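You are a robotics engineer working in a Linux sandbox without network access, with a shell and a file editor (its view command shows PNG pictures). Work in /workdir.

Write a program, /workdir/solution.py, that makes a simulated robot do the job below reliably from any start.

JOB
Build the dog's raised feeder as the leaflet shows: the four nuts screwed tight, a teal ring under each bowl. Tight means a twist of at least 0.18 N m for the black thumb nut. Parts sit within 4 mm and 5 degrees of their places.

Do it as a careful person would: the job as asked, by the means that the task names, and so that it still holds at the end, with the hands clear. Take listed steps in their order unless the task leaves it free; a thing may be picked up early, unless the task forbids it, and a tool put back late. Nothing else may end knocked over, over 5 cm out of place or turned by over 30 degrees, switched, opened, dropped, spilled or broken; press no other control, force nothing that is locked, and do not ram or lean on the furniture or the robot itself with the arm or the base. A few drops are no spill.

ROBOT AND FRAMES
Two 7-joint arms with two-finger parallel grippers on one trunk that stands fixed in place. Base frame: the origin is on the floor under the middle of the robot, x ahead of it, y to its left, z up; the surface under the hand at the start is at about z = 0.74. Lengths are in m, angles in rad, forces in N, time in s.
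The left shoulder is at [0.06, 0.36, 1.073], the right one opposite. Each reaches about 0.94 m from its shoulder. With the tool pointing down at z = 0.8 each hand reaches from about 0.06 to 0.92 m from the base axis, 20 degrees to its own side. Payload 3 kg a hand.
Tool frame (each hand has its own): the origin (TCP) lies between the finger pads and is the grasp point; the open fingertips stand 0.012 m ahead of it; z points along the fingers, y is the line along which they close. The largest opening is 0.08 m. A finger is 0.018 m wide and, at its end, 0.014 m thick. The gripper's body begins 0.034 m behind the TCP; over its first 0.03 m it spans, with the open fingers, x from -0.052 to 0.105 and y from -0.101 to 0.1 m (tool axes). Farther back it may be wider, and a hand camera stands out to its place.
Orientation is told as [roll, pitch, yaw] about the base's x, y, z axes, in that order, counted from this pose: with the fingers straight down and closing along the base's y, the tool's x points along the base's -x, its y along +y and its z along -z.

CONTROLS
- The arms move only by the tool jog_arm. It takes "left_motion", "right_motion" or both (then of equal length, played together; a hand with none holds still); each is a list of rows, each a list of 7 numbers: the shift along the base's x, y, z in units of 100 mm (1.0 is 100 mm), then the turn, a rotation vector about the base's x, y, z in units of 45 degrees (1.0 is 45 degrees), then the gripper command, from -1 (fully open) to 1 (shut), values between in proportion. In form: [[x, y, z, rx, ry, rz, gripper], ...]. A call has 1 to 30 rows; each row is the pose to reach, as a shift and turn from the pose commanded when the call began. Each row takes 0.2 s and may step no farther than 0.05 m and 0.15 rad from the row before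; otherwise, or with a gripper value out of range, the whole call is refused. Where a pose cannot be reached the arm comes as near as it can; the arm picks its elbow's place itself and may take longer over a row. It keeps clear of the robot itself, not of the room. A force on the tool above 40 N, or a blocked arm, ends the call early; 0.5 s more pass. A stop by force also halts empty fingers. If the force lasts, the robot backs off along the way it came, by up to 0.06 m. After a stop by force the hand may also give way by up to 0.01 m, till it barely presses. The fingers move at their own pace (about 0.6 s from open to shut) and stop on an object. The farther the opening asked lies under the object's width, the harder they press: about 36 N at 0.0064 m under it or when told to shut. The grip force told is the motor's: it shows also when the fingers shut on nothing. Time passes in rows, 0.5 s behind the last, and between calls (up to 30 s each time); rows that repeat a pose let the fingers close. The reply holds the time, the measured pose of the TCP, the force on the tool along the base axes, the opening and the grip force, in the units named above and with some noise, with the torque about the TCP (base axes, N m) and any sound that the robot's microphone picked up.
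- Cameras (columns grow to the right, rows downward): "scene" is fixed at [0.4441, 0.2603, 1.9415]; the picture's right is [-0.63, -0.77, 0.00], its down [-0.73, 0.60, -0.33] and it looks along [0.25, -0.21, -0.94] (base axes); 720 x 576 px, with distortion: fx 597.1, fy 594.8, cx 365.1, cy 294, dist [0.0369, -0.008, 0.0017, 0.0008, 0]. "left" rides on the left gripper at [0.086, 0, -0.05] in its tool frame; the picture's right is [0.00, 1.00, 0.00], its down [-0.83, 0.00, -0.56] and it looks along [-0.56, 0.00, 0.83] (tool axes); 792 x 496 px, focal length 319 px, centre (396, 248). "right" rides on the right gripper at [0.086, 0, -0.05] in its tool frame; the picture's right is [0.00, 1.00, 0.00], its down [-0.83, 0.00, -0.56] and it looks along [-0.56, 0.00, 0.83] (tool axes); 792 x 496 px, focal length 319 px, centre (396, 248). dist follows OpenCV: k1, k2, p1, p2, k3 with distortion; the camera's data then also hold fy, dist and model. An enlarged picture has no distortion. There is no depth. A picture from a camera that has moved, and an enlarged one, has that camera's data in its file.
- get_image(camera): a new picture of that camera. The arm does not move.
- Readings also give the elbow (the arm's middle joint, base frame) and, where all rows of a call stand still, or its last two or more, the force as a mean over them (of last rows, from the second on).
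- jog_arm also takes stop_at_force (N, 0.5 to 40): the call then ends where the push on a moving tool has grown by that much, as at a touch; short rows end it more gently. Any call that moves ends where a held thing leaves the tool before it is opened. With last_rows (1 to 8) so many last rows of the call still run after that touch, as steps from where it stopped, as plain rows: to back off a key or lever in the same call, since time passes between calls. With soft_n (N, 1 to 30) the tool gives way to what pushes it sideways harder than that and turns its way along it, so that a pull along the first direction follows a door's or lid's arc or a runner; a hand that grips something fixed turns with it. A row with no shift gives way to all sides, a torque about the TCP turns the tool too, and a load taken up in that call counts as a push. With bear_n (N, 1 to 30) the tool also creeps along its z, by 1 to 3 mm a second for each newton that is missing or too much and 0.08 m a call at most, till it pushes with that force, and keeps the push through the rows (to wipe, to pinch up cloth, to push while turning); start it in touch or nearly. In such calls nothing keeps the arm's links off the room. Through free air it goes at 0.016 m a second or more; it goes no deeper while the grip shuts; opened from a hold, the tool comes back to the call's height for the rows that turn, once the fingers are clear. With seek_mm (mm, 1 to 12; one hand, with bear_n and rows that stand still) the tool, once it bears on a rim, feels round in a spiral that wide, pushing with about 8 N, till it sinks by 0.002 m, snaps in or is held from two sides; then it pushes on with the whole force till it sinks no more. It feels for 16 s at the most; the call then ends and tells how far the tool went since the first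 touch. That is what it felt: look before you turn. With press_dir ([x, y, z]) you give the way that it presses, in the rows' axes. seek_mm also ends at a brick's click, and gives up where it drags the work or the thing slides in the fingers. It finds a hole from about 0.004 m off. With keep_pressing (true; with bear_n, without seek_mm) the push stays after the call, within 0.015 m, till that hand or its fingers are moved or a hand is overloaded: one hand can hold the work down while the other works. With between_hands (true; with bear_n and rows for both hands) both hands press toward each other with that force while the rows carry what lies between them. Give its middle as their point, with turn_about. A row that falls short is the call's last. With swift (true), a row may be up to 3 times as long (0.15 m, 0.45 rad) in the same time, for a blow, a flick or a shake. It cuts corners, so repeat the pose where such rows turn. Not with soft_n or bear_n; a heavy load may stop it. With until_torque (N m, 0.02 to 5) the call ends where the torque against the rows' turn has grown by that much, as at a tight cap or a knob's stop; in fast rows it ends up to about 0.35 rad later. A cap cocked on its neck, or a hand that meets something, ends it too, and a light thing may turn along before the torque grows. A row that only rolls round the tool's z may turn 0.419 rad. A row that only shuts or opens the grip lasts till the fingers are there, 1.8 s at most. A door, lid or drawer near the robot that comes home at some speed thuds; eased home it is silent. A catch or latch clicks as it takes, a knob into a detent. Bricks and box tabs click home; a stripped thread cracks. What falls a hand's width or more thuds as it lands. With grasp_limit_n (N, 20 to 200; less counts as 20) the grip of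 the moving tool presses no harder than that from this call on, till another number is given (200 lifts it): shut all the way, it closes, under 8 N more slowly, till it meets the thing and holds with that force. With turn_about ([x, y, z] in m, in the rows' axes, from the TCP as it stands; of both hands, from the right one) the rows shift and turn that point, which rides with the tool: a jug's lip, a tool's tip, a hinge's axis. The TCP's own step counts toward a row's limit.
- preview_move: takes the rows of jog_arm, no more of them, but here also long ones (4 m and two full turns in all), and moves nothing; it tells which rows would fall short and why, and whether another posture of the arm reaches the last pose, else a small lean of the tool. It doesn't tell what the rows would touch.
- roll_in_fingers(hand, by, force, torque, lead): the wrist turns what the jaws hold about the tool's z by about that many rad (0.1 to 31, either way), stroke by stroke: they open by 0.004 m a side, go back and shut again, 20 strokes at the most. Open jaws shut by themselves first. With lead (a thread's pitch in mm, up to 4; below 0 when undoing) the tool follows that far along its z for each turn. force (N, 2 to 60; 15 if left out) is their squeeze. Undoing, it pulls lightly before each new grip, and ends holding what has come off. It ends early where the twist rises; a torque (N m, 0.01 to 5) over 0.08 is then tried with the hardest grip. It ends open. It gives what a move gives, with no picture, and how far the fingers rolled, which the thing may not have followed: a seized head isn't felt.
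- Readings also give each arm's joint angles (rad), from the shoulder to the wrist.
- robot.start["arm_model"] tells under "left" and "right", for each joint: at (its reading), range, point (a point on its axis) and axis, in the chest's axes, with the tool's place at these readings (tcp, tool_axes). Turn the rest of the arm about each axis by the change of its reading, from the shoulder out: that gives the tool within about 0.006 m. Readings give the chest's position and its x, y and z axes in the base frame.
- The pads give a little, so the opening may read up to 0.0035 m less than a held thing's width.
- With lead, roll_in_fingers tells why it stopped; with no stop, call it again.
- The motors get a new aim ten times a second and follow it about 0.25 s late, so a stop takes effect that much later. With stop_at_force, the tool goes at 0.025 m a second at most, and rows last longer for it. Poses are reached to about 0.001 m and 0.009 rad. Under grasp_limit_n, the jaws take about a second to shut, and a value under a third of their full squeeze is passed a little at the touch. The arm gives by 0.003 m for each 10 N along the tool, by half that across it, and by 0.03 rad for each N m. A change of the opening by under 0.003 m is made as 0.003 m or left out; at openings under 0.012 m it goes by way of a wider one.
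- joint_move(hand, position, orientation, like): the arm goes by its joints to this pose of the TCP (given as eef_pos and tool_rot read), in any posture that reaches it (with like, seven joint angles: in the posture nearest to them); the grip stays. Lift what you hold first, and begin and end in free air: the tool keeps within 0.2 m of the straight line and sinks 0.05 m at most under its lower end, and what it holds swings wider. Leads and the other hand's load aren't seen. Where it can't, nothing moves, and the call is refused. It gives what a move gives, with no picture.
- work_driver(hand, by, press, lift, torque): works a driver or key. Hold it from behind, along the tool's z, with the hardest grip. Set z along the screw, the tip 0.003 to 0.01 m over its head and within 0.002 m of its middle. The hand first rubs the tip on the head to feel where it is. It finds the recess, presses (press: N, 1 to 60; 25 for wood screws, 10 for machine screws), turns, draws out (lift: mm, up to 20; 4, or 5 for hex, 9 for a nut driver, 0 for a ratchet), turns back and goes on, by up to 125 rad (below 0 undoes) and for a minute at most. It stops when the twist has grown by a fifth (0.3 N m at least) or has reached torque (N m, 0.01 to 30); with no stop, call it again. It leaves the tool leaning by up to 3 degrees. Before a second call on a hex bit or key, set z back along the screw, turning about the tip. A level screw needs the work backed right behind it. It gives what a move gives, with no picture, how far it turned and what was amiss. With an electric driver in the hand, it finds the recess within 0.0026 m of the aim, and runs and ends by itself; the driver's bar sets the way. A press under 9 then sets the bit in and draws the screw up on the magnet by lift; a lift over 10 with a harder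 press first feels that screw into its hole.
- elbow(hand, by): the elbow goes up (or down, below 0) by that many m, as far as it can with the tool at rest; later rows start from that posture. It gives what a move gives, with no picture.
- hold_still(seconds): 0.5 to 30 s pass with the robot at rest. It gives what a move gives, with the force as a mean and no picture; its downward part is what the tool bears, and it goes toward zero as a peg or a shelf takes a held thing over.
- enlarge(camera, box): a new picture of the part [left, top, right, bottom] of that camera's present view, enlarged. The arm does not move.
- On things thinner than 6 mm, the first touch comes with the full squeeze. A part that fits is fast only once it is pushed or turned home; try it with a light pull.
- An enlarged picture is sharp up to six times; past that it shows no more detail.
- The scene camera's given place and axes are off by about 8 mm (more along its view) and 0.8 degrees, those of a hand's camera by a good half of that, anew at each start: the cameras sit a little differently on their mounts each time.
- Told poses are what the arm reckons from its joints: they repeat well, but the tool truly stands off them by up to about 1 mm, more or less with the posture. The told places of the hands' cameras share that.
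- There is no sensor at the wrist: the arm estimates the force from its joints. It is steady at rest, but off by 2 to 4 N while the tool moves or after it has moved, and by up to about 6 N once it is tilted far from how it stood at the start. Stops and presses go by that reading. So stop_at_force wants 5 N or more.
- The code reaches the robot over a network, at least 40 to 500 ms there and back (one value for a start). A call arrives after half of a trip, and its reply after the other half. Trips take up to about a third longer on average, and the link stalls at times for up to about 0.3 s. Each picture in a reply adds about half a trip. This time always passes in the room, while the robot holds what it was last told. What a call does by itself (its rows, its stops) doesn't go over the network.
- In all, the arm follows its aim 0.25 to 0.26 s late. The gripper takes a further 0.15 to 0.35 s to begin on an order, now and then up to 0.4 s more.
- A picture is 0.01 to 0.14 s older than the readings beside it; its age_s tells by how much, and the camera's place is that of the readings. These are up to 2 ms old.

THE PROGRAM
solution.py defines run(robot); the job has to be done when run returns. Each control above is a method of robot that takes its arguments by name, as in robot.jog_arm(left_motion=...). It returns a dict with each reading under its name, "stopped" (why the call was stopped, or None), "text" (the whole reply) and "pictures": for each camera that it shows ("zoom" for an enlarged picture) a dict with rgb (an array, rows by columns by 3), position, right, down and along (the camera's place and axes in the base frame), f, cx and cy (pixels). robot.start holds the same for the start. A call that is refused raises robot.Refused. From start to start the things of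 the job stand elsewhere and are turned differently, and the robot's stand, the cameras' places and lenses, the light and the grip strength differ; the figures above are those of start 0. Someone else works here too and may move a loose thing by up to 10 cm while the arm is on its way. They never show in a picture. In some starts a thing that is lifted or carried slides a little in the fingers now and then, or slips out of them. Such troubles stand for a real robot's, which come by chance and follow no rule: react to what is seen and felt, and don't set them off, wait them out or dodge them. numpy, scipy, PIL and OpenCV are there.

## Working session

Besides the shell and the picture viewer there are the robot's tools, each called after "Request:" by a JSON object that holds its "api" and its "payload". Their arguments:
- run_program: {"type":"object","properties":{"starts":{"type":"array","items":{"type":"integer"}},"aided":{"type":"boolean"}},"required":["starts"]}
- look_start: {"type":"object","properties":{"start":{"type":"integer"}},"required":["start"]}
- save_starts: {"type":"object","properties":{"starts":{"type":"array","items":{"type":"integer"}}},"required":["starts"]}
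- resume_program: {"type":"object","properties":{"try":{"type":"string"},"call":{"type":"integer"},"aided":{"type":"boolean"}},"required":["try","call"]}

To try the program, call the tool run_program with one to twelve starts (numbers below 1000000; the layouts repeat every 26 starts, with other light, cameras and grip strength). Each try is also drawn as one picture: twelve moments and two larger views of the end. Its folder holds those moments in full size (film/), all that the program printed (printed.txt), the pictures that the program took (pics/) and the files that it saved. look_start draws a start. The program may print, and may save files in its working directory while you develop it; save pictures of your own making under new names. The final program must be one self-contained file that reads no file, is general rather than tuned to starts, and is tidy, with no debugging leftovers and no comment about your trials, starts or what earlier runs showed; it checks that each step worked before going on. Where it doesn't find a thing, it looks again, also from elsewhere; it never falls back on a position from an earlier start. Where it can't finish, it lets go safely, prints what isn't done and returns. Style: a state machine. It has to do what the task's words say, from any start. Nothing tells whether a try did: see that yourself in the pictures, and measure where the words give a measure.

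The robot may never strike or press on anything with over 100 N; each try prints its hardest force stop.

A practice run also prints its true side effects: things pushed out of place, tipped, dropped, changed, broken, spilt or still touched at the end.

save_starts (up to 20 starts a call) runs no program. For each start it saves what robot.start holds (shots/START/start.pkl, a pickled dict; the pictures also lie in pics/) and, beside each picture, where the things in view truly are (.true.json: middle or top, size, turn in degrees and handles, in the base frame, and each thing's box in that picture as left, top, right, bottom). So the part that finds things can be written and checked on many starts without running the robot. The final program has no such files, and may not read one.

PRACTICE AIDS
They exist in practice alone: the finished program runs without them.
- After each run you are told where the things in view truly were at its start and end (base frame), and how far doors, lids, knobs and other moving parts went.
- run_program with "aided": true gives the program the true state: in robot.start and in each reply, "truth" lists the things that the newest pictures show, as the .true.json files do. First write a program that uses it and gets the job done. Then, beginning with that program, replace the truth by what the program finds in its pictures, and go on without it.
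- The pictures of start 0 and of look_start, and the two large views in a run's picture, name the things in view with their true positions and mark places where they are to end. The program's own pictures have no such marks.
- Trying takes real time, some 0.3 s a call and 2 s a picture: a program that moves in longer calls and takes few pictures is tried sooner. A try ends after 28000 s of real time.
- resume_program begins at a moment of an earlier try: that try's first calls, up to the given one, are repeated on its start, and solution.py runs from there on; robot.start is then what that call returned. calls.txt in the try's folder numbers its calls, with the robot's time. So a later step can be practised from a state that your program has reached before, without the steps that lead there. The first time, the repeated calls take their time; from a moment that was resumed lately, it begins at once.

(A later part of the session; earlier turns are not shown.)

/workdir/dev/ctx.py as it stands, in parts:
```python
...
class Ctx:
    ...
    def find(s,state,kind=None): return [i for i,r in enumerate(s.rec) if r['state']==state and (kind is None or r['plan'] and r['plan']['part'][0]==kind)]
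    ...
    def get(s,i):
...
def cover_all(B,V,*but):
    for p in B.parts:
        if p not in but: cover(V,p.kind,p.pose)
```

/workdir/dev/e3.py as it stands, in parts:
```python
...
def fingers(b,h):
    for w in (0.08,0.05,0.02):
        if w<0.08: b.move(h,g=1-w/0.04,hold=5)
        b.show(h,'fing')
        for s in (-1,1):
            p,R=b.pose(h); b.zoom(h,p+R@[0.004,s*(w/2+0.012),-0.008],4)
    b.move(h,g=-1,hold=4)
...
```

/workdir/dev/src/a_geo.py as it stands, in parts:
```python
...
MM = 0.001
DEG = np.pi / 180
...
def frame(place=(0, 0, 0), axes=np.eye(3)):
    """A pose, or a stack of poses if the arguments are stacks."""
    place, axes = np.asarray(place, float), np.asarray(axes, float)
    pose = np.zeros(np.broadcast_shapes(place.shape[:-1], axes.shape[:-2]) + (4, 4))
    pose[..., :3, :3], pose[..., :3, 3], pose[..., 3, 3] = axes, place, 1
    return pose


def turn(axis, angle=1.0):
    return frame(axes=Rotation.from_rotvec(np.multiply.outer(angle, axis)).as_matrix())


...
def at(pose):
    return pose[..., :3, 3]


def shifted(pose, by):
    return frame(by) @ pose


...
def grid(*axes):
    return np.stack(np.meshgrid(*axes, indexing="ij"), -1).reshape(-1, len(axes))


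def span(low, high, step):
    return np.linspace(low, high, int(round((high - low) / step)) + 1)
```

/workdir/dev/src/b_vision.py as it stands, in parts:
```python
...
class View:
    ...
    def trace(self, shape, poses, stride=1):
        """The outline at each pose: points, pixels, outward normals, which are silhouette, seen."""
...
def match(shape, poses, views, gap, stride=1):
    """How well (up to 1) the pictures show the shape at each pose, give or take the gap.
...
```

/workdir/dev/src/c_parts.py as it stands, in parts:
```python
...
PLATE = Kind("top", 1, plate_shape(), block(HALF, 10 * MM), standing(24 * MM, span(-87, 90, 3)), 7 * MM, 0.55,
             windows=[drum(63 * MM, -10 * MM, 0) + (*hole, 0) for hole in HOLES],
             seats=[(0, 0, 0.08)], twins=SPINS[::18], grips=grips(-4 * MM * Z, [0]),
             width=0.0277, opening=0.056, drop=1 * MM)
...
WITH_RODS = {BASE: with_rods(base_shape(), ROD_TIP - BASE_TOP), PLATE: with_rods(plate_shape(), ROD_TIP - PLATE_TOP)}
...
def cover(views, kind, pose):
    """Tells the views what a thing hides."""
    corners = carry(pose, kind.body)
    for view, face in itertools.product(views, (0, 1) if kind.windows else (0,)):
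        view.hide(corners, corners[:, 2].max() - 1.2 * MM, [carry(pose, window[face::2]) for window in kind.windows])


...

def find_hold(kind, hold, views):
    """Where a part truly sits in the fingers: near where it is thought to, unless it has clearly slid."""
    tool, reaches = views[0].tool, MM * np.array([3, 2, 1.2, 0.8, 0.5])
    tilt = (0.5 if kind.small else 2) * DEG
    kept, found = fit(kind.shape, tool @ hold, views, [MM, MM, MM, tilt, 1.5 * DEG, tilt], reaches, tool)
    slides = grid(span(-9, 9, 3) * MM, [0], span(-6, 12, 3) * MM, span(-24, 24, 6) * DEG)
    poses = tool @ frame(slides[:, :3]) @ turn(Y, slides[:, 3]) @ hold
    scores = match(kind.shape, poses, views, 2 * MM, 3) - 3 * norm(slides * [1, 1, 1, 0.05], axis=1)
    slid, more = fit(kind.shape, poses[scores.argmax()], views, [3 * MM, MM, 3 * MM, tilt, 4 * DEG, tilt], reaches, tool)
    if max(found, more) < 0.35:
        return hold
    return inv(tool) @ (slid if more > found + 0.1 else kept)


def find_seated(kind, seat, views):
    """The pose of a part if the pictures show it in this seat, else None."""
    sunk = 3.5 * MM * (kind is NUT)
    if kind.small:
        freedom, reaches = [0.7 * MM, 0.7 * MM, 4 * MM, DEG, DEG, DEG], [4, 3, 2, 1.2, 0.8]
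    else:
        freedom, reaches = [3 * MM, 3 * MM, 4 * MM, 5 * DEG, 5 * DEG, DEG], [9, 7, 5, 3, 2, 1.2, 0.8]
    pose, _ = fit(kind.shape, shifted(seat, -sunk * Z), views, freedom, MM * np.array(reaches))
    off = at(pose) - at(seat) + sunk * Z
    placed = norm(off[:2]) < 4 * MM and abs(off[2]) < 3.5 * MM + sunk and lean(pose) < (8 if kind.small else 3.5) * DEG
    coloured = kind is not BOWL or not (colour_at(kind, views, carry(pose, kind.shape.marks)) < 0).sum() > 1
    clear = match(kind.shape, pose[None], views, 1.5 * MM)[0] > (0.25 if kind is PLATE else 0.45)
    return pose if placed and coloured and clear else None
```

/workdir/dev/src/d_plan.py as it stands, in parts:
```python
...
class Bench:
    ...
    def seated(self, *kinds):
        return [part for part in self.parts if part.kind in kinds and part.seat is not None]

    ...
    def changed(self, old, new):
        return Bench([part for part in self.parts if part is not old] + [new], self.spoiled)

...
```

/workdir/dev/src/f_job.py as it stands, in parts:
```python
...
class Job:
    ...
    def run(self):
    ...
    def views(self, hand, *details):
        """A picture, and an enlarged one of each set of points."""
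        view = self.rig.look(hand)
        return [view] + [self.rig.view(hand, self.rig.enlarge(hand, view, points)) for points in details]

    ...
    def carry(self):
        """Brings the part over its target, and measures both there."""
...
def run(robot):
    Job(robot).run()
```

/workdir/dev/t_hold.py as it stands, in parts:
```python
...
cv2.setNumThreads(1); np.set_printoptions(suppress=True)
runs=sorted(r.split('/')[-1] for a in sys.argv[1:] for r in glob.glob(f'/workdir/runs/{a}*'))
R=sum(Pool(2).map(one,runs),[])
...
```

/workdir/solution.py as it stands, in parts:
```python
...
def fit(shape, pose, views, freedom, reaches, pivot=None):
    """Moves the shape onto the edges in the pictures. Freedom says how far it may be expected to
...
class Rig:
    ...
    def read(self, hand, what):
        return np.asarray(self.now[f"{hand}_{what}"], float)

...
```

```bash
cd /workdir/dev; python - <<'EOF'
s=open('src/c_parts.py').read()
i=s.index('def find_hold'); j=s.index('def find_seated')
s=s[:i]+'''def find_hold(kind, hold, views, margin):
    """Where a part truly sits in the fingers. It may have slid straight down; that it has moved
    otherwise between the pads is believed if this fits better by the margin."""
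    tool, tilt = views[0].tool, (0.5 if kind.small else 2) * DEG
    side, fits = (0.7 if kind.small else 3) * MM, []
    drops = span(0, 12, 1) * MM
    slides = grid(span(-9, 9, 3) * MM, [0], span(-6, 12, 3) * MM, span(-24, 24, 6) * DEG)
    for poses, sizes, freedom, pivot in (
            (shifted(tool @ hold, -drops[:, None] * Z), drops,
             [side, side, 2 * MM, tilt, tilt, tilt], frame(at(tool))),
            (tool @ frame(slides[:, :3]) @ turn(Y, slides[:, 3]) @ hold, norm(slides * [1, 1, 1, 0.05], axis=1),
             [3 * MM, MM, 3 * MM, tilt, 4 * DEG, tilt], tool)):
        best = poses[(match(kind.shape, poses, views, 1.5 * MM, 3) - 8 * sizes).argmax()]
        fits.append(fit(kind.shape, best, views, freedom, MM * np.array([3, 2, 1.2, 0.8, 0.5]), pivot))
    pose, found = fits[bool(fits[1][1] > fits[0][1] + margin)]
    return inv(tool) @ pose if found > 0.35 else hold


'''+s[j:]
open('src/c_parts.py','w').write(s)
EOF
cat > t_hold2.py <<'EOF'
from ctx import *
import sys
from multiprocessing import Pool
def one(run):
    C=Ctx(run); R=[]
    for i in C.find('carry'):
        B,P,V=C.get(i); k=P.part.kind
        if not V: continue
        row=[]; true=V[0].tool@P.hold; end=k.body[0,2]*Z*np.sign(true[2,2])
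        for dz,a in ((0,0),(4,0),(8,0),(2,6),(2,-12)):
            wrong=turn(Y,a*DEG)@inv(V[0].tool)@shifted(true,dz*MM*Z); o=[]
            for m in (0.2,0.03):
                p=V[0].tool@find_hold(k,wrong,V,m); d=(carry(p,end[None])-carry(true,end[None]))[0]*1e3; o+=[norm(d[:2]),d[2]]
            row.append('%2.0f,%2.0f/%2.0f,%2.0f'%tuple(o))
        R.append('%-7s %-3s %3d t%2.0f | '%(run[4:],k.name,i,np.arccos(min(1,-V[0].tool[2,2]))/DEG)+' | '.join(row))
    return R
cv2.setNumThreads(1); np.set_printoptions(suppress=True)
runs=sorted(r.split('/')[-1] for a in sys.argv[1:] for r in glob.glob(f'/workdir/runs/{a}*'))
R=sum(Pool(2).map(one,runs),[])
print('\n'.join(sorted(R,key=lambda l:l.split()[1])))
EOF
export OMP_NUM_THREADS=1 OPENBLAS_NUM_THREADS=1; time python t_hold2.py 014
```

```text
start29 bowl  80 t13 |  2,-2/ 2,-2 |  2,-2/ 3,-2 |  1, 8/ 1, 8 |  2, 1/ 2, 1 |  0, 2/ 2, 4
start29 bowl  85 t13 |  2,-2/ 2,-2 |  2,-2/ 2,-2 |  2,-2/ 2,-2 |  2,-3/ 2,-3 |  2,-3/ 2,-3
start37 bowl  77 t12 |  2,-2/ 1,-2 |  2,-2/ 2,-2 |  2,-2/ 2,-2 |  1, 3/ 1, 3 |  0, 2/ 4, 5
start37 bowl  82 t12 |  1,-2/ 1,-2 |  1,-2/ 1,-2 |  1,-2/ 1,-2 |  1, 2/ 1,-3 |  1,-3/ 1,-3
start0  leg   9 t 0 |  0, 0/ 0, 0 |  0, 0/ 0, 0 |  0, 0/ 0, 0 |  3, 4/ 1, 1 |  4,-3/ 4,-3
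start0  leg  14 t15 |  1, 0/ 1, 0 |  1, 0/ 1, 0 |  1, 0/ 1, 0 |  3, 3/ 0, 0 | 12, 3/ 5,-3
start0  leg  16 t14 |  0, 0/ 0, 0 |  1, 1/ 1, 1 |  1, 1/ 1, 1 |  4, 3/ 0,-0 |  0, 0/ 0, 0
start0  leg  18 t14 |  0, 0/ 0, 0 |  1, 1/ 1, 1 |  1, 1/ 1, 1 |  3, 2/ 3, 2 | 12, 3/ 4,-2
start0  leg  28 t20 |  0, 0/ 0, 0 |  1, 2/ 1, 2 |  1, 2/ 1, 2 |  6, 2/ 6, 2 | 12, 3/12, 3
start0  leg  30 t20 |  2, 2/ 2, 2 |  1, 2/ 1, 2 |  0, 8/ 0, 8 |  6, 2/ 6, 2 | 12, 3/12, 3
start0  leg  37 t30 |  0, 1/ 0, 1 |  0, 1/ 0, 1 |  0, 1/ 0, 1 |  1, 1/ 1, 1 |  1, 1/ 1, 1
start29 leg   9 t 0 |  0,-0/ 0,-0 |  0,-0/ 0,-0 |  0,-0/ 0,-0 |  0,-0/ 0,-0 |  0, 0/ 0, 0
start29 leg  14 t 0 |  0,-0/ 0,-0 |  0,-0/ 0,-0 |  0,-0/ 0,-0 |  2, 2/ 2, 2 | 12, 3/ 6,-7
start29 leg  19 t20 |  0,-0/ 0,-0 |  0, 0/ 0, 0 |  0, 0/ 0, 0 |  6, 2/ 6, 2 |  2,-2/ 2,-2
start29 leg  24 t30 |  1,-0/ 1,-0 |  1,-0/ 1,-0 |  1,-0/ 1,-0 |  1,-0/ 1,-0 |  2, 0/ 2, 0
start37 leg  14 t 0 |  0,-1/ 0,-1 |  1,-0/ 1,-0 |  1,-0/ 1,-0 |  3, 3/ 3, 2 |  2,-3/ 2,-3
start37 leg  16 t 2 |  1,-0/ 1,-0 |  1,-0/ 2, 1 |  1,-0/ 1,-0 |  4, 3/ 2, 0 |  0,-2/ 0,-2
start37 leg  21 t 5 |  1,-0/ 1,-0 |  1,-0/ 1,-0 |  1,-0/ 1,-0 |  1,-1/ 1,-1 |  1,-0/ 1,-0
start37 leg  26 t20 |  0,-0/ 0,-0 |  1, 0/ 1, 0 |  1, 0/ 1, 0 |  1,-0/ 1,-0 | 12, 3/ 7,-5
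start37 leg  33 t45 |  0,-0/ 0,-0 |  0,-0/ 0,-0 |  0,-0/ 0,-0 |  8, 2/ 0,-0 |  2, 0/ 2, 0
start46 leg   9 t 0 |  0,-0/ 0,-0 |  0,-0/ 0,-0 |  0,-0/ 0,-0 |  3, 3/ 2, 2 |  5,-5/ 5,-5
start46 leg  14 t20 |  1, 0/ 1, 0 |  0, 1/ 0, 1 |  0, 6/ 0, 8 |  5,-1/ 5,-1 |  1, 1/ 1, 1
start46 leg  21 t35 |  0,-1/ 0,-1 |  0,-1/ 0,-1 |  0,-1/ 0,-1 |  1,-1/ 1,-1 |  2,-1/ 2,-1
start46 leg  31 t50 |  1, 1/ 1, 1 |  1, 1/ 1, 1 |  1, 1/ 1, 1 |  1, 1/ 1, 1 |  1, 1/ 1, 1
start0  nut   4 t 0 |  0,-0/ 0,-0 |  0,-0/ 0,-0 |  0,-0/ 0,-0 |  0,-0/ 0,-0 |  0,-0/ 0,-0
start0  nut  23 t15 |  0,-0/ 0,-0 |  0,-0/ 0,-0 |  0,-0/ 0,-0 |  1, 0/ 1, 0 |  0,-0/ 0,-0
start0  nut  47 t 5 |  0,-0/ 0,-0 |  0,-0/ 0,-0 |  0,-0/ 0,-0 |  0,-0/ 0,-0 |  2,-1/ 2,-1
start0  nut  53 t 5 |  0, 0/ 0, 0 |  0, 0/ 0, 0 |  0, 0/ 0, 0 |  3,-1/ 3,-1 |  4, 1/ 3,-1
start0  nut  59 t 0 |  0, 0/ 2,-1 |  0, 0/ 0, 0 |  0, 0/ 0, 0 |  1,-1/ 3,-1 |  3, 1/ 3,-1
start29 nut   4 t 0 |  0,-0/ 0,-0 |  0,-0/ 4,-2 |  0,-0/ 3,-1 |  2,-1/ 3,-1 |  4, 1/ 3,-1
start29 nut  29 t20 |  0, 0/ 0, 0 |  0, 0/ 0, 0 |  0, 0/ 0, 0 |  5,-3/ 5,-3 |  5,-3/ 5,-3
start29 nut  36 t40 |  0, 1/ 0, 1 |  0, 1/ 0, 1 |  0, 1/ 0, 3 |  1, 1/ 0, 1 |  5,-1/ 5,-1
start29 nut  46 t 0 |  0,-0/ 5,-3 |  0,-0/ 5,-2 |  0,-0/ 4,-2 |  2, 2/ 4,-2 |  3, 2/ 4,-2
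start29 nut  52 t 0 |  1, 0/ 1, 0 |  1, 0/ 1, 0 |  1, 0/ 1, 0 |  1,-0/ 1,-0 |  1,-0/ 1,-0
start29 nut  58 t15 |  0,-0/ 0,-0 |  0,-0/ 0,-0 |  0,-0/ 0,-0 |  1,-0/ 1,-0 |  1,-0/ 1,-0
start29 nut  64 t25 |  0, 0/ 1, 0 |  0, 0/ 0, 0 |  0, 0/ 1,-0 |  5,-1/ 5,-1 |  5,-1/ 5,-1
start37 nut   4 t 0 |  1, 0/ 1, 0 |  1, 0/ 1, 0 |  1, 0/ 1, 0 |  1,-0/ 1,-0 |  2,-0/ 2,-0
start37 nut   9 t 0 |  0,-1/ 0,-1 |  0,-1/ 0,-1 |  0,-1/ 0,-1 |  2,-2/ 0,-1 |  4,-0/ 0,-1
start37 nut  43 t 0 |  0, 1/ 3,-1 |  0, 1/ 3,-1 |  0, 1/ 3,-1 |  3,-1/ 3,-1 |  3, 2/ 3,-1
start37 nut  49 t 0 |  0,-0/ 0,-0 |  0,-0/ 0,-0 |  0,-0/ 0,-0 |  2, 2/ 1,-1 |  3, 2/ 2,-0
start37 nut  55 t20 |  0, 0/ 0, 0 |  0, 0/ 0, 0 |  0, 0/ 0, 0 |  3,-1/ 3,-1 |  3,-1/ 3,-1
start37 nut  61 t45 |  0,-0/ 0,-0 |  0,-0/ 0,-0 |  0,-0/ 0,-0 |  0,-0/ 0,-0 |  2, 2/ 4, 3
start46 nut   4 t 0 |  0,-0/ 3,-1 |  0,-0/ 2,-1 |  0,-0/ 2,-1 |  3,-1/ 3,-1 |  4, 1/ 3,-1
start46 nut  26 t30 |  0,-1/ 0,-1 |  0,-1/ 0,-1 |  0,-1/ 0,-1 |  1,-1/ 0,-1 |  4,-2/ 1,-0
start46 nut  41 t 0 |  0, 1/ 7,-4 |  0, 1/ 6,-2 |  0, 1/ 3,-2 |  2, 1/ 2, 1 |  4, 2/ 4, 2
start29 ring  70 t 0 |  1,-1/ 1,-1 |  1,-1/ 1,-1 |  1,-1/ 1,-1 |  1,-1/ 1,-1 |  1,-1/ 1,-1
start29 ring  75 t10 |  1,-1/ 1,-1 |  1,-1/ 1,-1 |  1,-1/ 1,-1 |  1,-1/ 1,-1 |  1,-1/ 1,-1
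start37 ring  67 t 0 |  1,-1/ 1,-1 |  1,-1/ 1,-1 |  1,-1/ 1,-1 |  0,-1/ 0,-1 |  0,-1/ 0,-1
start37 ring  72 t10 |  0,-1/ 0,-1 |  0,-1/ 0,-1 |  0,-1/ 0,-1 |  0,-1/ 0,-1 |  0,-1/ 0,-1
start0  top  42 t 0 |  0, 0/ 0, 0 |  0, 0/ 0, 0 |  0, 0/ 0, 0 |  0, 2/ 2,-0 |  2,-0/ 2,-0
start29 top  41 t 0 |  1,-0/ 1,-0 |  1,-0/ 1,-0 |  1,-0/ 1,-0 |  1,-1/ 1,-1 |  1,-1/ 1,-1
start37 top  38 t 0 |  0,-0/ 0,-0 |  0,-0/ 0,-0 |  0,-0/ 0,-0 |  0,-0/ 0,-0 |  0,-0/ 0,-0
start46 top  36 t 0 |  1,-0/ 1,-0 |  1,-0/ 1,-0 |  1,-0/ 1,-0 |  1,-0/ 1,-0 |  1,-0/ 1,-0
real	0m37.877s
user	1m6.717s
sys	0m0.230s
```

```bash
cd /workdir/runs; for r in 014_*; do echo == $r; grep -n -B6 -A1 "feel short [1-9][0-9]\." $r/log.txt | cut -c1-260 | grep -v "part leg\|frame" ; done | head -60
```

```text
== 014_start0
15-   seated leg True 0.91 0.94 [ 0.9 -0.2  0.5] err [ 0.5 -1.1  0.1] tilt 0/0.2
16-FETCH t105 c60 right leg [0.555 0.303 0.775] -> 3 [ 0.837 -0.075  0.796] cost 2.6 tilt 15
18-   hold leg 0.38 moved [-0.1 -0.1 -0.3] rot [-0.1 -1.3  0. ] err [-0.4 -1.1  0.2] tilt 0/1.6 | planned err [-0.4 -1.  -0.1] tilt 0/0.3
20-     | 78 jog_arm stopped in row 8 (right hand): the force on the tool changed by as much as was asked; the commanded pose now l {'r': ([0.8355, -0.0753, 0.896], [-0.7, -0.2, 2.5])}
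21:   feel short 48.7
22-   hold leg 0.37 moved [-0.4 -0.   0.1] rot [ 0.   0.4 -0. ] err [-0.5 -0.3  0.3] tilt 1/0.4 | planned err [-0.9 -0.4  0.4] tilt 1/0.1
24-     | 88 jog_arm stopped in row 8 (right hand): the force on the tool changed by as much as was asked; the commanded pose now l {'r': ([0.8355, -0.0749, 0.8957], [1.7, -0.9, 1.2])}
25:   feel short 48.4
26-   hold leg 0.48 moved [ 0.1 -0.1 -0.3] rot [-0.  -0.1  0. ] err [ 0.2 -0.6  1. ] tilt 1/0.3 | planned err [ 0.3 -0.5  0.7] tilt 1/0.4
--
33-   part nut score 0.88 moved [-0.9  0.1  0.3] err [ 0.8 -1.2  0.3] tilt 0/0.1
34-FETCH t197 c122 left leg [0.902 0.349 0.783] -> 1 [0.834 0.245 0.796] cost 2.8 tilt 20
36-   hold leg 0.26 NONE | planned err [ 0.1 -1.5  0.1] tilt 0/0.3
38-     | 139 jog_arm stopped in row 8 (left hand): the force on the tool changed by as much as was asked; the commanded pose now li {'l': ([0.8364, 0.2434, 0.8954], [-0.7, -0.3, 0.5])}
39:   feel short 47.8
40-   hold leg 0.23 moved [-0.7 -0.1 -0.2] rot [-0.   1.5  0. ] err [ 1.5 -1.6  0.2] tilt 0/1.6 | planned err [ 0.9 -1.4 -0.2] tilt 0/0.4
== 014_start29
== 014_start37
13-   part nut score 0.87 moved [-0.  -1.   0.2] err [ 0.4 -0.1  0.2] tilt 0/0.1
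14-FETCH t131 c58 left leg [0.799 0.344 0.783] -> 0 [0.695 0.244 0.796] cost 2.1 tilt 0
16-   hold leg 0.72 moved [-0.  -0.   0.3] rot [ 0.1  1.2 -0. ] err [0.4 0.3 0.4] tilt 0/1.3 | planned err [0.4 0.4 0.7] tilt 0/0.3
18-     | 75 jog_arm stopped in row 8 (left hand): the force on the tool changed by as much as was asked; the commanded pose now li {'l': ([0.6955, 0.2448, 0.8965], [-0.2, 1.2, 0.8])}
19:   feel short 48.6
20-   hold leg 0.75 moved [ 0.8  0.1 -0.4] rot [-0.   1.5  0. ] err [0.7 0.6 0.1] tilt 0/1.2 | planned err [ 1.4  0.1 -0.2] tilt 0/0.3
== 014_start46
```

```bash
cd /workdir/dev; cat > t_close.py <<'EOF'
from ctx import *
import sys
from multiprocessing import Pool
def one(run):
    C=Ctx(run); R=[]
    for i in C.find('carry')+C.find('release'):
        B,P,V=C.get(i); k=P.part.kind; st=C.rec[i]['state']
        if not V or P.target.seat is None: continue
        if st=='carry': cover(V,k,V[0].tool@P.hold); but=[P.part]
        else: B=B.changed(P.part,P.target); V=V[:1]; but=[]
        slab=(B.seated(PLATE) or [B.base])[0]; cover_all(B,V,slab,*but)
        fr=[5*MM,5*MM,.5*MM,.1*DEG,.1*DEG,1.5*DEG]; o=[]
        for d in ([0,0,0],[0.02,0.02,0],[-0.03,-0.03,0],[0.05,-0.02,0]):
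            pose,f1=fit(slab.kind.shape,shifted(slab.pose,d),V[:1],fr,MM*np.array([7,5,3,2]))
            pose,f2=fit(WITH_RODS[slab.kind],pose,V,fr,MM*np.array([2.5,1.5,1,.6]))
            n=V[0].trace(slab.kind.shape,shifted(slab.pose,d)[None])[-1].sum()
            o.append('%.2f %.2f n%3d d%2.0f'%(f1,f2,n,norm(at(pose)-at(slab.pose))*1e3))
        R.append('%-4s %-7s %-4s %-7s %2d | '%(slab.kind.name,st,k.name,run[4:],i)+' | '.join(o))
    return R
cv2.setNumThreads(1)
runs=sorted(r.split('/')[-1] for a in sys.argv[1:] for r in glob.glob(f'/workdir/runs/{a}*'))
print('\n'.join(sorted(sum(Pool(2).map(one,runs),[]))))
EOF
export OMP_NUM_THREADS=1 OPENBLAS_NUM_THREADS=1; time python t_close.py 014
```

```text
base carry   leg  start0   9 | 0.88 0.55 n248 d 1 | 0.16 0.09 n243 d28 | 0.10 0.13 n241 d40 | 0.28 0.18 n220 d54
base carry   leg  start0  14 | 0.88 0.55 n103 d 2 | 0.06 0.09 n117 d30 | 0.01 0.08 n 80 d42 | 0.01 0.12 n118 d53
base carry   leg  start0  16 | 0.90 0.55 n105 d 0 | 0.04 0.10 n119 d30 | 0.02 0.07 n 82 d42 | 0.00 0.13 n123 d54
base carry   leg  start0  18 | 0.89 0.55 n106 d 0 | 0.04 0.11 n119 d30 | 0.01 0.06 n 82 d41 | 0.00 0.12 n125 d54
base carry   leg  start0  28 | 0.96 0.56 n 87 d 3 | 0.00 0.19 n 85 d29 | 0.01 0.07 n 64 d40 | 0.05 0.03 n109 d54
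base carry   leg  start0  30 | 0.95 0.57 n 89 d 0 | 0.01 0.15 n 85 d28 | 0.01 0.06 n 65 d42 | 0.05 0.04 n111 d55
base carry   leg  start0  37 | 0.91 0.50 n 73 d 1 | 0.02 0.20 n 69 d29 | 0.00 0.10 n 77 d44 | 0.16 0.16 n119 d54
base carry   leg  start29  9 | 0.86 0.52 n136 d 1 | 0.05 0.06 n134 d26 | 0.05 0.12 n127 d43 | 0.26 0.21 n161 d54
base carry   leg  start29 14 | 0.88 0.62 n222 d 0 | 0.12 0.14 n242 d25 | 0.12 0.08 n226 d39 | 0.25 0.24 n225 d55
base carry   leg  start29 19 | 0.86 0.48 n 77 d 0 | 0.00 0.12 n 84 d29 | 0.03 0.09 n 61 d41 | 0.06 0.07 n111 d54
base carry   leg  start29 24 | 0.93 0.40 n 16 d 0 | 0.00 0.17 n 20 d28 | 0.00 0.17 n  9 d42 | 0.00 0.00 n 50 d54
base carry   leg  start37 14 | 0.78 0.58 n260 d 1 | 0.21 0.14 n252 d26 | 0.07 0.08 n258 d42 | 0.31 0.27 n231 d55
base carry   leg  start37 16 | 0.79 0.57 n261 d 0 | 0.18 0.12 n257 d26 | 0.09 0.06 n263 d43 | 0.27 0.25 n237 d54
base carry   leg  start37 21 | 0.76 0.45 n141 d 1 | 0.17 0.11 n144 d24 | 0.04 0.06 n124 d42 | 0.26 0.20 n176 d54
base carry   leg  start37 26 | 0.93 0.52 n 77 d 2 | 0.00 0.07 n 86 d27 | 0.03 0.10 n 64 d43 | 0.07 0.06 n114 d55
base carry   leg  start37 33 | 0.00 0.38 n  0 d 1 | 0.00 0.19 n  0 d27 | 0.00 0.17 n  0 d43 | 0.00 0.00 n 16 d54
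base carry   leg  start46  9 | 0.99 0.69 n253 d 1 | 0.29 0.21 n252 d25 | 0.07 0.09 n245 d42 | 0.29 0.27 n224 d53
base carry   leg  start46 14 | 0.91 0.53 n100 d 0 | 0.05 0.14 n102 d29 | 0.05 0.18 n 90 d42 | 0.20 0.17 n149 d53
base carry   leg  start46 21 | 0.00 0.42 n 10 d 1 | 0.00 0.16 n 19 d28 | 0.00 0.23 n  0 d42 | 0.03 0.02 n 54 d52
base carry   leg  start46 31 | 0.89 0.58 n118 d 1 | 0.01 0.14 n115 d27 | 0.05 0.07 n 99 d42 | 0.09 0.13 n128 d54
base carry   top  start0  42 | 0.94 0.55 n159 d 1 | 0.02 0.13 n 34 d29 | 0.05 0.22 n 13 d41 | 0.00 0.09 n 54 d55
base carry   top  start29 41 | 0.00 0.42 n  6 d 1 | 0.07 0.14 n 16 d29 | 0.00 0.28 n  6 d43 | 0.00 0.10 n 37 d52
base carry   top  start37 38 | 0.86 0.46 n 40 d 2 | 0.00 0.11 n 50 d28 | 0.06 0.24 n 15 d40 | 0.00 0.06 n 58 d55
base carry   top  start46 36 | 0.00 0.43 n  8 d 1 | 0.00 0.17 n 24 d29 | 0.00 0.33 n  4 d42 | 0.00 0.14 n 44 d54
base release leg  start0  11 | 0.91 0.60 n281 d 0 | 0.09 0.09 n265 d33 | 0.07 0.13 n258 d43 | 0.23 0.13 n252 d54
base release leg  start0  20 | 0.89 0.55 n100 d 0 | 0.01 0.12 n 98 d30 | 0.03 0.08 n 79 d41 | 0.00 0.12 n125 d54
base release leg  start0  32 | 0.99 0.66 n 79 d 0 | 0.00 0.15 n 76 d30 | 0.01 0.05 n 64 d42 | 0.00 0.05 n 81 d54
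base release leg  start0  39 | 0.97 0.51 n 61 d 1 | 0.04 0.12 n 62 d26 | 0.01 0.06 n 74 d41 | 0.15 0.12 n 99 d54
base release leg  start29 11 | 0.81 0.54 n127 d 1 | 0.12 0.07 n129 d24 | 0.04 0.10 n141 d44 | 0.22 0.18 n159 d54
base release leg  start29 16 | 0.88 0.62 n250 d 1 | 0.12 0.12 n256 d27 | 0.05 0.07 n222 d43 | 0.23 0.17 n255 d53
base release leg  start29 21 | 0.93 0.60 n 70 d 0 | 0.01 0.12 n 77 d29 | 0.02 0.09 n 61 d41 | 0.00 0.05 n 82 d53
base release leg  start29 26 | 0.00 0.40 n 11 d 0 | 0.00 0.19 n 12 d29 | 0.00 0.20 n  7 d42 | 0.00 0.13 n 43 d53
base release leg  start37 18 | 0.84 0.64 n279 d 1 | 0.14 0.14 n268 d26 | 0.07 0.11 n259 d45 | 0.24 0.19 n260 d53
base release leg  start37 23 | 0.78 0.46 n130 d 2 | 0.06 0.10 n137 d28 | 0.03 0.07 n135 d42 | 0.24 0.20 n175 d51
base release leg  start37 28 | 0.94 0.61 n 72 d 0 | 0.00 0.06 n 79 d29 | 0.01 0.09 n 67 d41 | 0.01 0.14 n 87 d53
base release leg  start37 35 | 0.00 0.35 n  0 d 0 | 0.00 0.15 n  0 d29 | 0.00 0.15 n  0 d43 | 0.00 0.21 n  8 d52
base release leg  start46 11 | 0.98 0.68 n270 d 0 | 0.24 0.17 n259 d25 | 0.07 0.13 n248 d44 | 0.27 0.20 n287 d53
base release leg  start46 16 | 0.90 0.54 n 79 d 1 | 0.08 0.18 n 89 d27 | 0.04 0.11 n 82 d42 | 0.19 0.13 n125 d53
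base release leg  start46 23 | 0.00 0.38 n  0 d 1 | 0.00 0.11 n 10 d28 | 0.00 0.22 n  0 d42 | 0.00 0.16 n 36 d53
base release leg  start46 33 | 0.93 0.55 n109 d 1 | 0.02 0.14 n106 d27 | 0.04 0.14 n 98 d41 | 0.09 0.09 n123 d53
top  carry   bowl start29 80 | 0.99 0.92 n 90 d 3 | 0.10 0.11 n203 d29 | 0.07 0.06 n230 d37 | 0.12 0.11 n130 d54
top  carry   bowl start29 85 | 1.00 1.00 n 53 d 1 | 0.09 0.09 n132 d36 | 0.10 0.10 n139 d43 | 0.08 0.05 n 98 d55
top  carry   bowl start37 77 | 0.95 0.93 n165 d 2 | 0.14 0.12 n208 d31 | 0.08 0.08 n239 d42 | 0.23 0.16 n156 d57
top  carry   bowl start37 82 | 1.00 0.98 n 54 d 0 | 0.09 0.07 n135 d33 | 0.14 0.09 n146 d41 | 0.06 0.06 n111 d53
top  carry   nut  start0  47 | 0.74 0.59 n257 d 1 | 0.13 0.09 n215 d29 | 0.14 0.12 n266 d43 | 0.23 0.21 n278 d54
top  carry   nut  start0  53 | 0.78 0.61 n228 d 1 | 0.11 0.09 n260 d27 | 0.11 0.10 n169 d44 | 0.10 0.11 n328 d53
top  carry   nut  start0  59 | 0.75 0.57 n326 d 2 | 0.18 0.11 n324 d31 | 0.12 0.17 n294 d42 | 0.09 0.10 n254 d57
top  carry   nut  start29 46 | 0.71 0.58 n388 d 1 | 0.09 0.11 n356 d27 | 0.17 0.12 n358 d41 | 0.15 0.13 n308 d55
top  carry   nut  start29 52 | 0.76 0.51 n160 d 1 | 0.13 0.08 n145 d29 | 0.14 0.22 n218 d41 | 0.23 0.12 n180 d56
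top  carry   nut  start29 58 | 0.80 0.58 n146 d 0 | 0.13 0.13 n203 d28 | 0.17 0.07 n108 d42 | 0.14 0.10 n245 d55
top  carry   nut  start29 64 | 0.86 0.56 n106 d 1 | 0.20 0.16 n103 d28 | 0.19 0.21 n 96 d44 | 0.19 0.13 n169 d54
top  carry   nut  start37 43 | 0.76 0.60 n454 d 1 | 0.12 0.17 n398 d34 | 0.19 0.17 n451 d40 | 0.16 0.17 n402 d53
top  carry   nut  start37 49 | 0.70 0.54 n326 d 2 | 0.18 0.10 n330 d31 | 0.11 0.10 n302 d42 | 0.12 0.08 n258 d52
top  carry   nut  start37 55 | 0.80 0.63 n410 d 1 | 0.13 0.12 n442 d30 | 0.09 0.09 n331 d40 | 0.15 0.11 n496 d52
top  carry   nut  start37 61 | 0.83 0.66 n481 d 2 | 0.20 0.12 n519 d27 | 0.21 0.13 n430 d44 | 0.24 0.17 n522 d53
top  carry   nut  start46 41 | 0.74 0.56 n405 d 1 | 0.16 0.13 n409 d28 | 0.23 0.16 n395 d42 | 0.24 0.20 n311 d55
top  carry   ring start29 70 | 0.67 0.69 n359 d 2 | 0.11 0.12 n394 d27 | 0.07 0.05 n276 d42 | 0.16 0.14 n358 d55
top  carry   ring start29 75 | 0.59 0.61 n261 d 2 | 0.15 0.14 n268 d30 | 0.14 0.16 n285 d42 | 0.22 0.16 n314 d54
top  carry   ring start37 67 | 0.74 0.73 n380 d 1 | 0.10 0.10 n403 d27 | 0.11 0.13 n320 d40 | 0.18 0.15 n373 d56
top  carry   ring start37 72 | 0.72 0.72 n269 d 1 | 0.11 0.11 n317 d30 | 0.10 0.10 n279 d40 | 0.17 0.14 n331 d57
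top  release bowl start29 82 | 0.94 0.93 n156 d 1 | 0.10 0.10 n350 d26 | 0.09 0.10 n284 d44 | 0.10 0.08 n316 d55
top  release bowl start29 87 | 0.99 0.99 n103 d 1 | 0.11 0.10 n224 d28 | 0.18 0.11 n170 d42 | 0.05 0.05 n150 d53
top  release bowl start37 79 | 0.90 0.91 n231 d 1 | 0.14 0.12 n345 d27 | 0.12 0.11 n288 d42 | 0.13 0.13 n322 d54
top  release bowl start37 84 | 0.95 0.95 n106 d 1 | 0.11 0.15 n234 d25 | 0.12 0.12 n175 d43 | 0.07 0.13 n161 d52
top  release nut  start0  49 | 0.69 0.62 n264 d 1 | 0.10 0.12 n267 d28 | 0.11 0.11 n301 d41 | 0.16 0.13 n319 d52
top  release nut  start0  55 | 0.63 0.60 n288 d 0 | 0.11 0.13 n319 d28 | 0.14 0.13 n236 d41 | 0.08 0.11 n391 d54
top  release nut  start0  61 | 0.71 0.66 n418 d 1 | 0.18 0.17 n440 d28 | 0.13 0.13 n406 d42 | 0.15 0.13 n468 d55
top  release nut  start29 48 | 0.63 0.54 n503 d 3 | 0.15 0.19 n442 d34 | 0.11 0.14 n545 d45 | 0.12 0.14 n414 d56
top  release nut  start29 54 | 0.74 0.63 n176 d 1 | 0.16 0.12 n184 d26 | 0.11 0.12 n238 d42 | 0.15 0.10 n237 d53
top  release nut  start29 60 | 0.74 0.75 n175 d 0 | 0.11 0.13 n247 d28 | 0.08 0.07 n130 d40 | 0.10 0.10 n293 d53
top  release nut  start29 66 | 0.88 0.86 n 52 d 1 | 0.12 0.10 n 80 d31 | 0.02 0.06 n 50 d39 | 0.10 0.11 n143 d53
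top  release nut  start37 45 | 0.70 0.66 n455 d 0 | 0.09 0.10 n428 d28 | 0.12 0.13 n523 d41 | 0.14 0.14 n429 d54
top  release nut  start37 51 | 0.67 0.60 n416 d 2 | 0.15 0.13 n434 d28 | 0.12 0.11 n385 d43 | 0.12 0.12 n477 d53
top  release nut  start37 57 | 0.77 0.69 n445 d 1 | 0.11 0.13 n479 d28 | 0.10 0.12 n412 d43 | 0.12 0.13 n509 d53
top  release nut  start37 63 | 0.84 0.82 n460 d 1 | 0.11 0.11 n513 d26 | 0.12 0.08 n407 d40 | 0.12 0.10 n469 d53
top  release nut  start46 43 | 0.73 0.65 n462 d 0 | 0.18 0.19 n495 d27 | 0.18 0.19 n468 d44 | 0.20 0.16 n450 d56
top  release ring start29 72 | 0.75 0.72 n324 d 0 | 0.10 0.07 n458 d27 | 0.10 0.09 n384 d40 | 0.12 0.09 n482 d54
top  release ring start29 77 | 0.69 0.71 n206 d 2 | 0.09 0.09 n388 d28 | 0.09 0.10 n354 d42 | 0.17 0.14 n450 d53
top  release ring start37 69 | 0.72 0.73 n325 d 0 | 0.08 0.09 n455 d29 | 0.12 0.12 n417 d41 | 0.14 0.13 n473 d54
top  release ring start37 74 | 0.78 0.78 n212 d 1 | 0.11 0.12 n388 d29 | 0.10 0.11 n320 d42 | 0.16 0.13 n430 d56
top  release top  start0  44 | 0.72 0.60 n596 d 1 | 0.10 0.09 n594 d28 | 0.13 0.10 n436 d41 | 0.16 0.12 n568 d53
top  release top  start29 43 | 0.75 0.57 n527 d 1 | 0.10 0.10 n586 d28 | 0.11 0.12 n427 d43 | 0.16 0.14 n570 d53
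top  release top  start37 40 | 0.77 0.57 n532 d 1 | 0.10 0.09 n577 d26 | 0.13 0.11 n431 d41 | 0.17 0.14 n557 d55
top  release top  start46 38 | 0.78 0.59 n530 d 1 | 0.15 0.13 n593 d28 | 0.19 0.18 n434 d43 | 0.20 0.20 n567 d53
real	0m13.705s
user	0m23.342s
sys	0m0.448s
```

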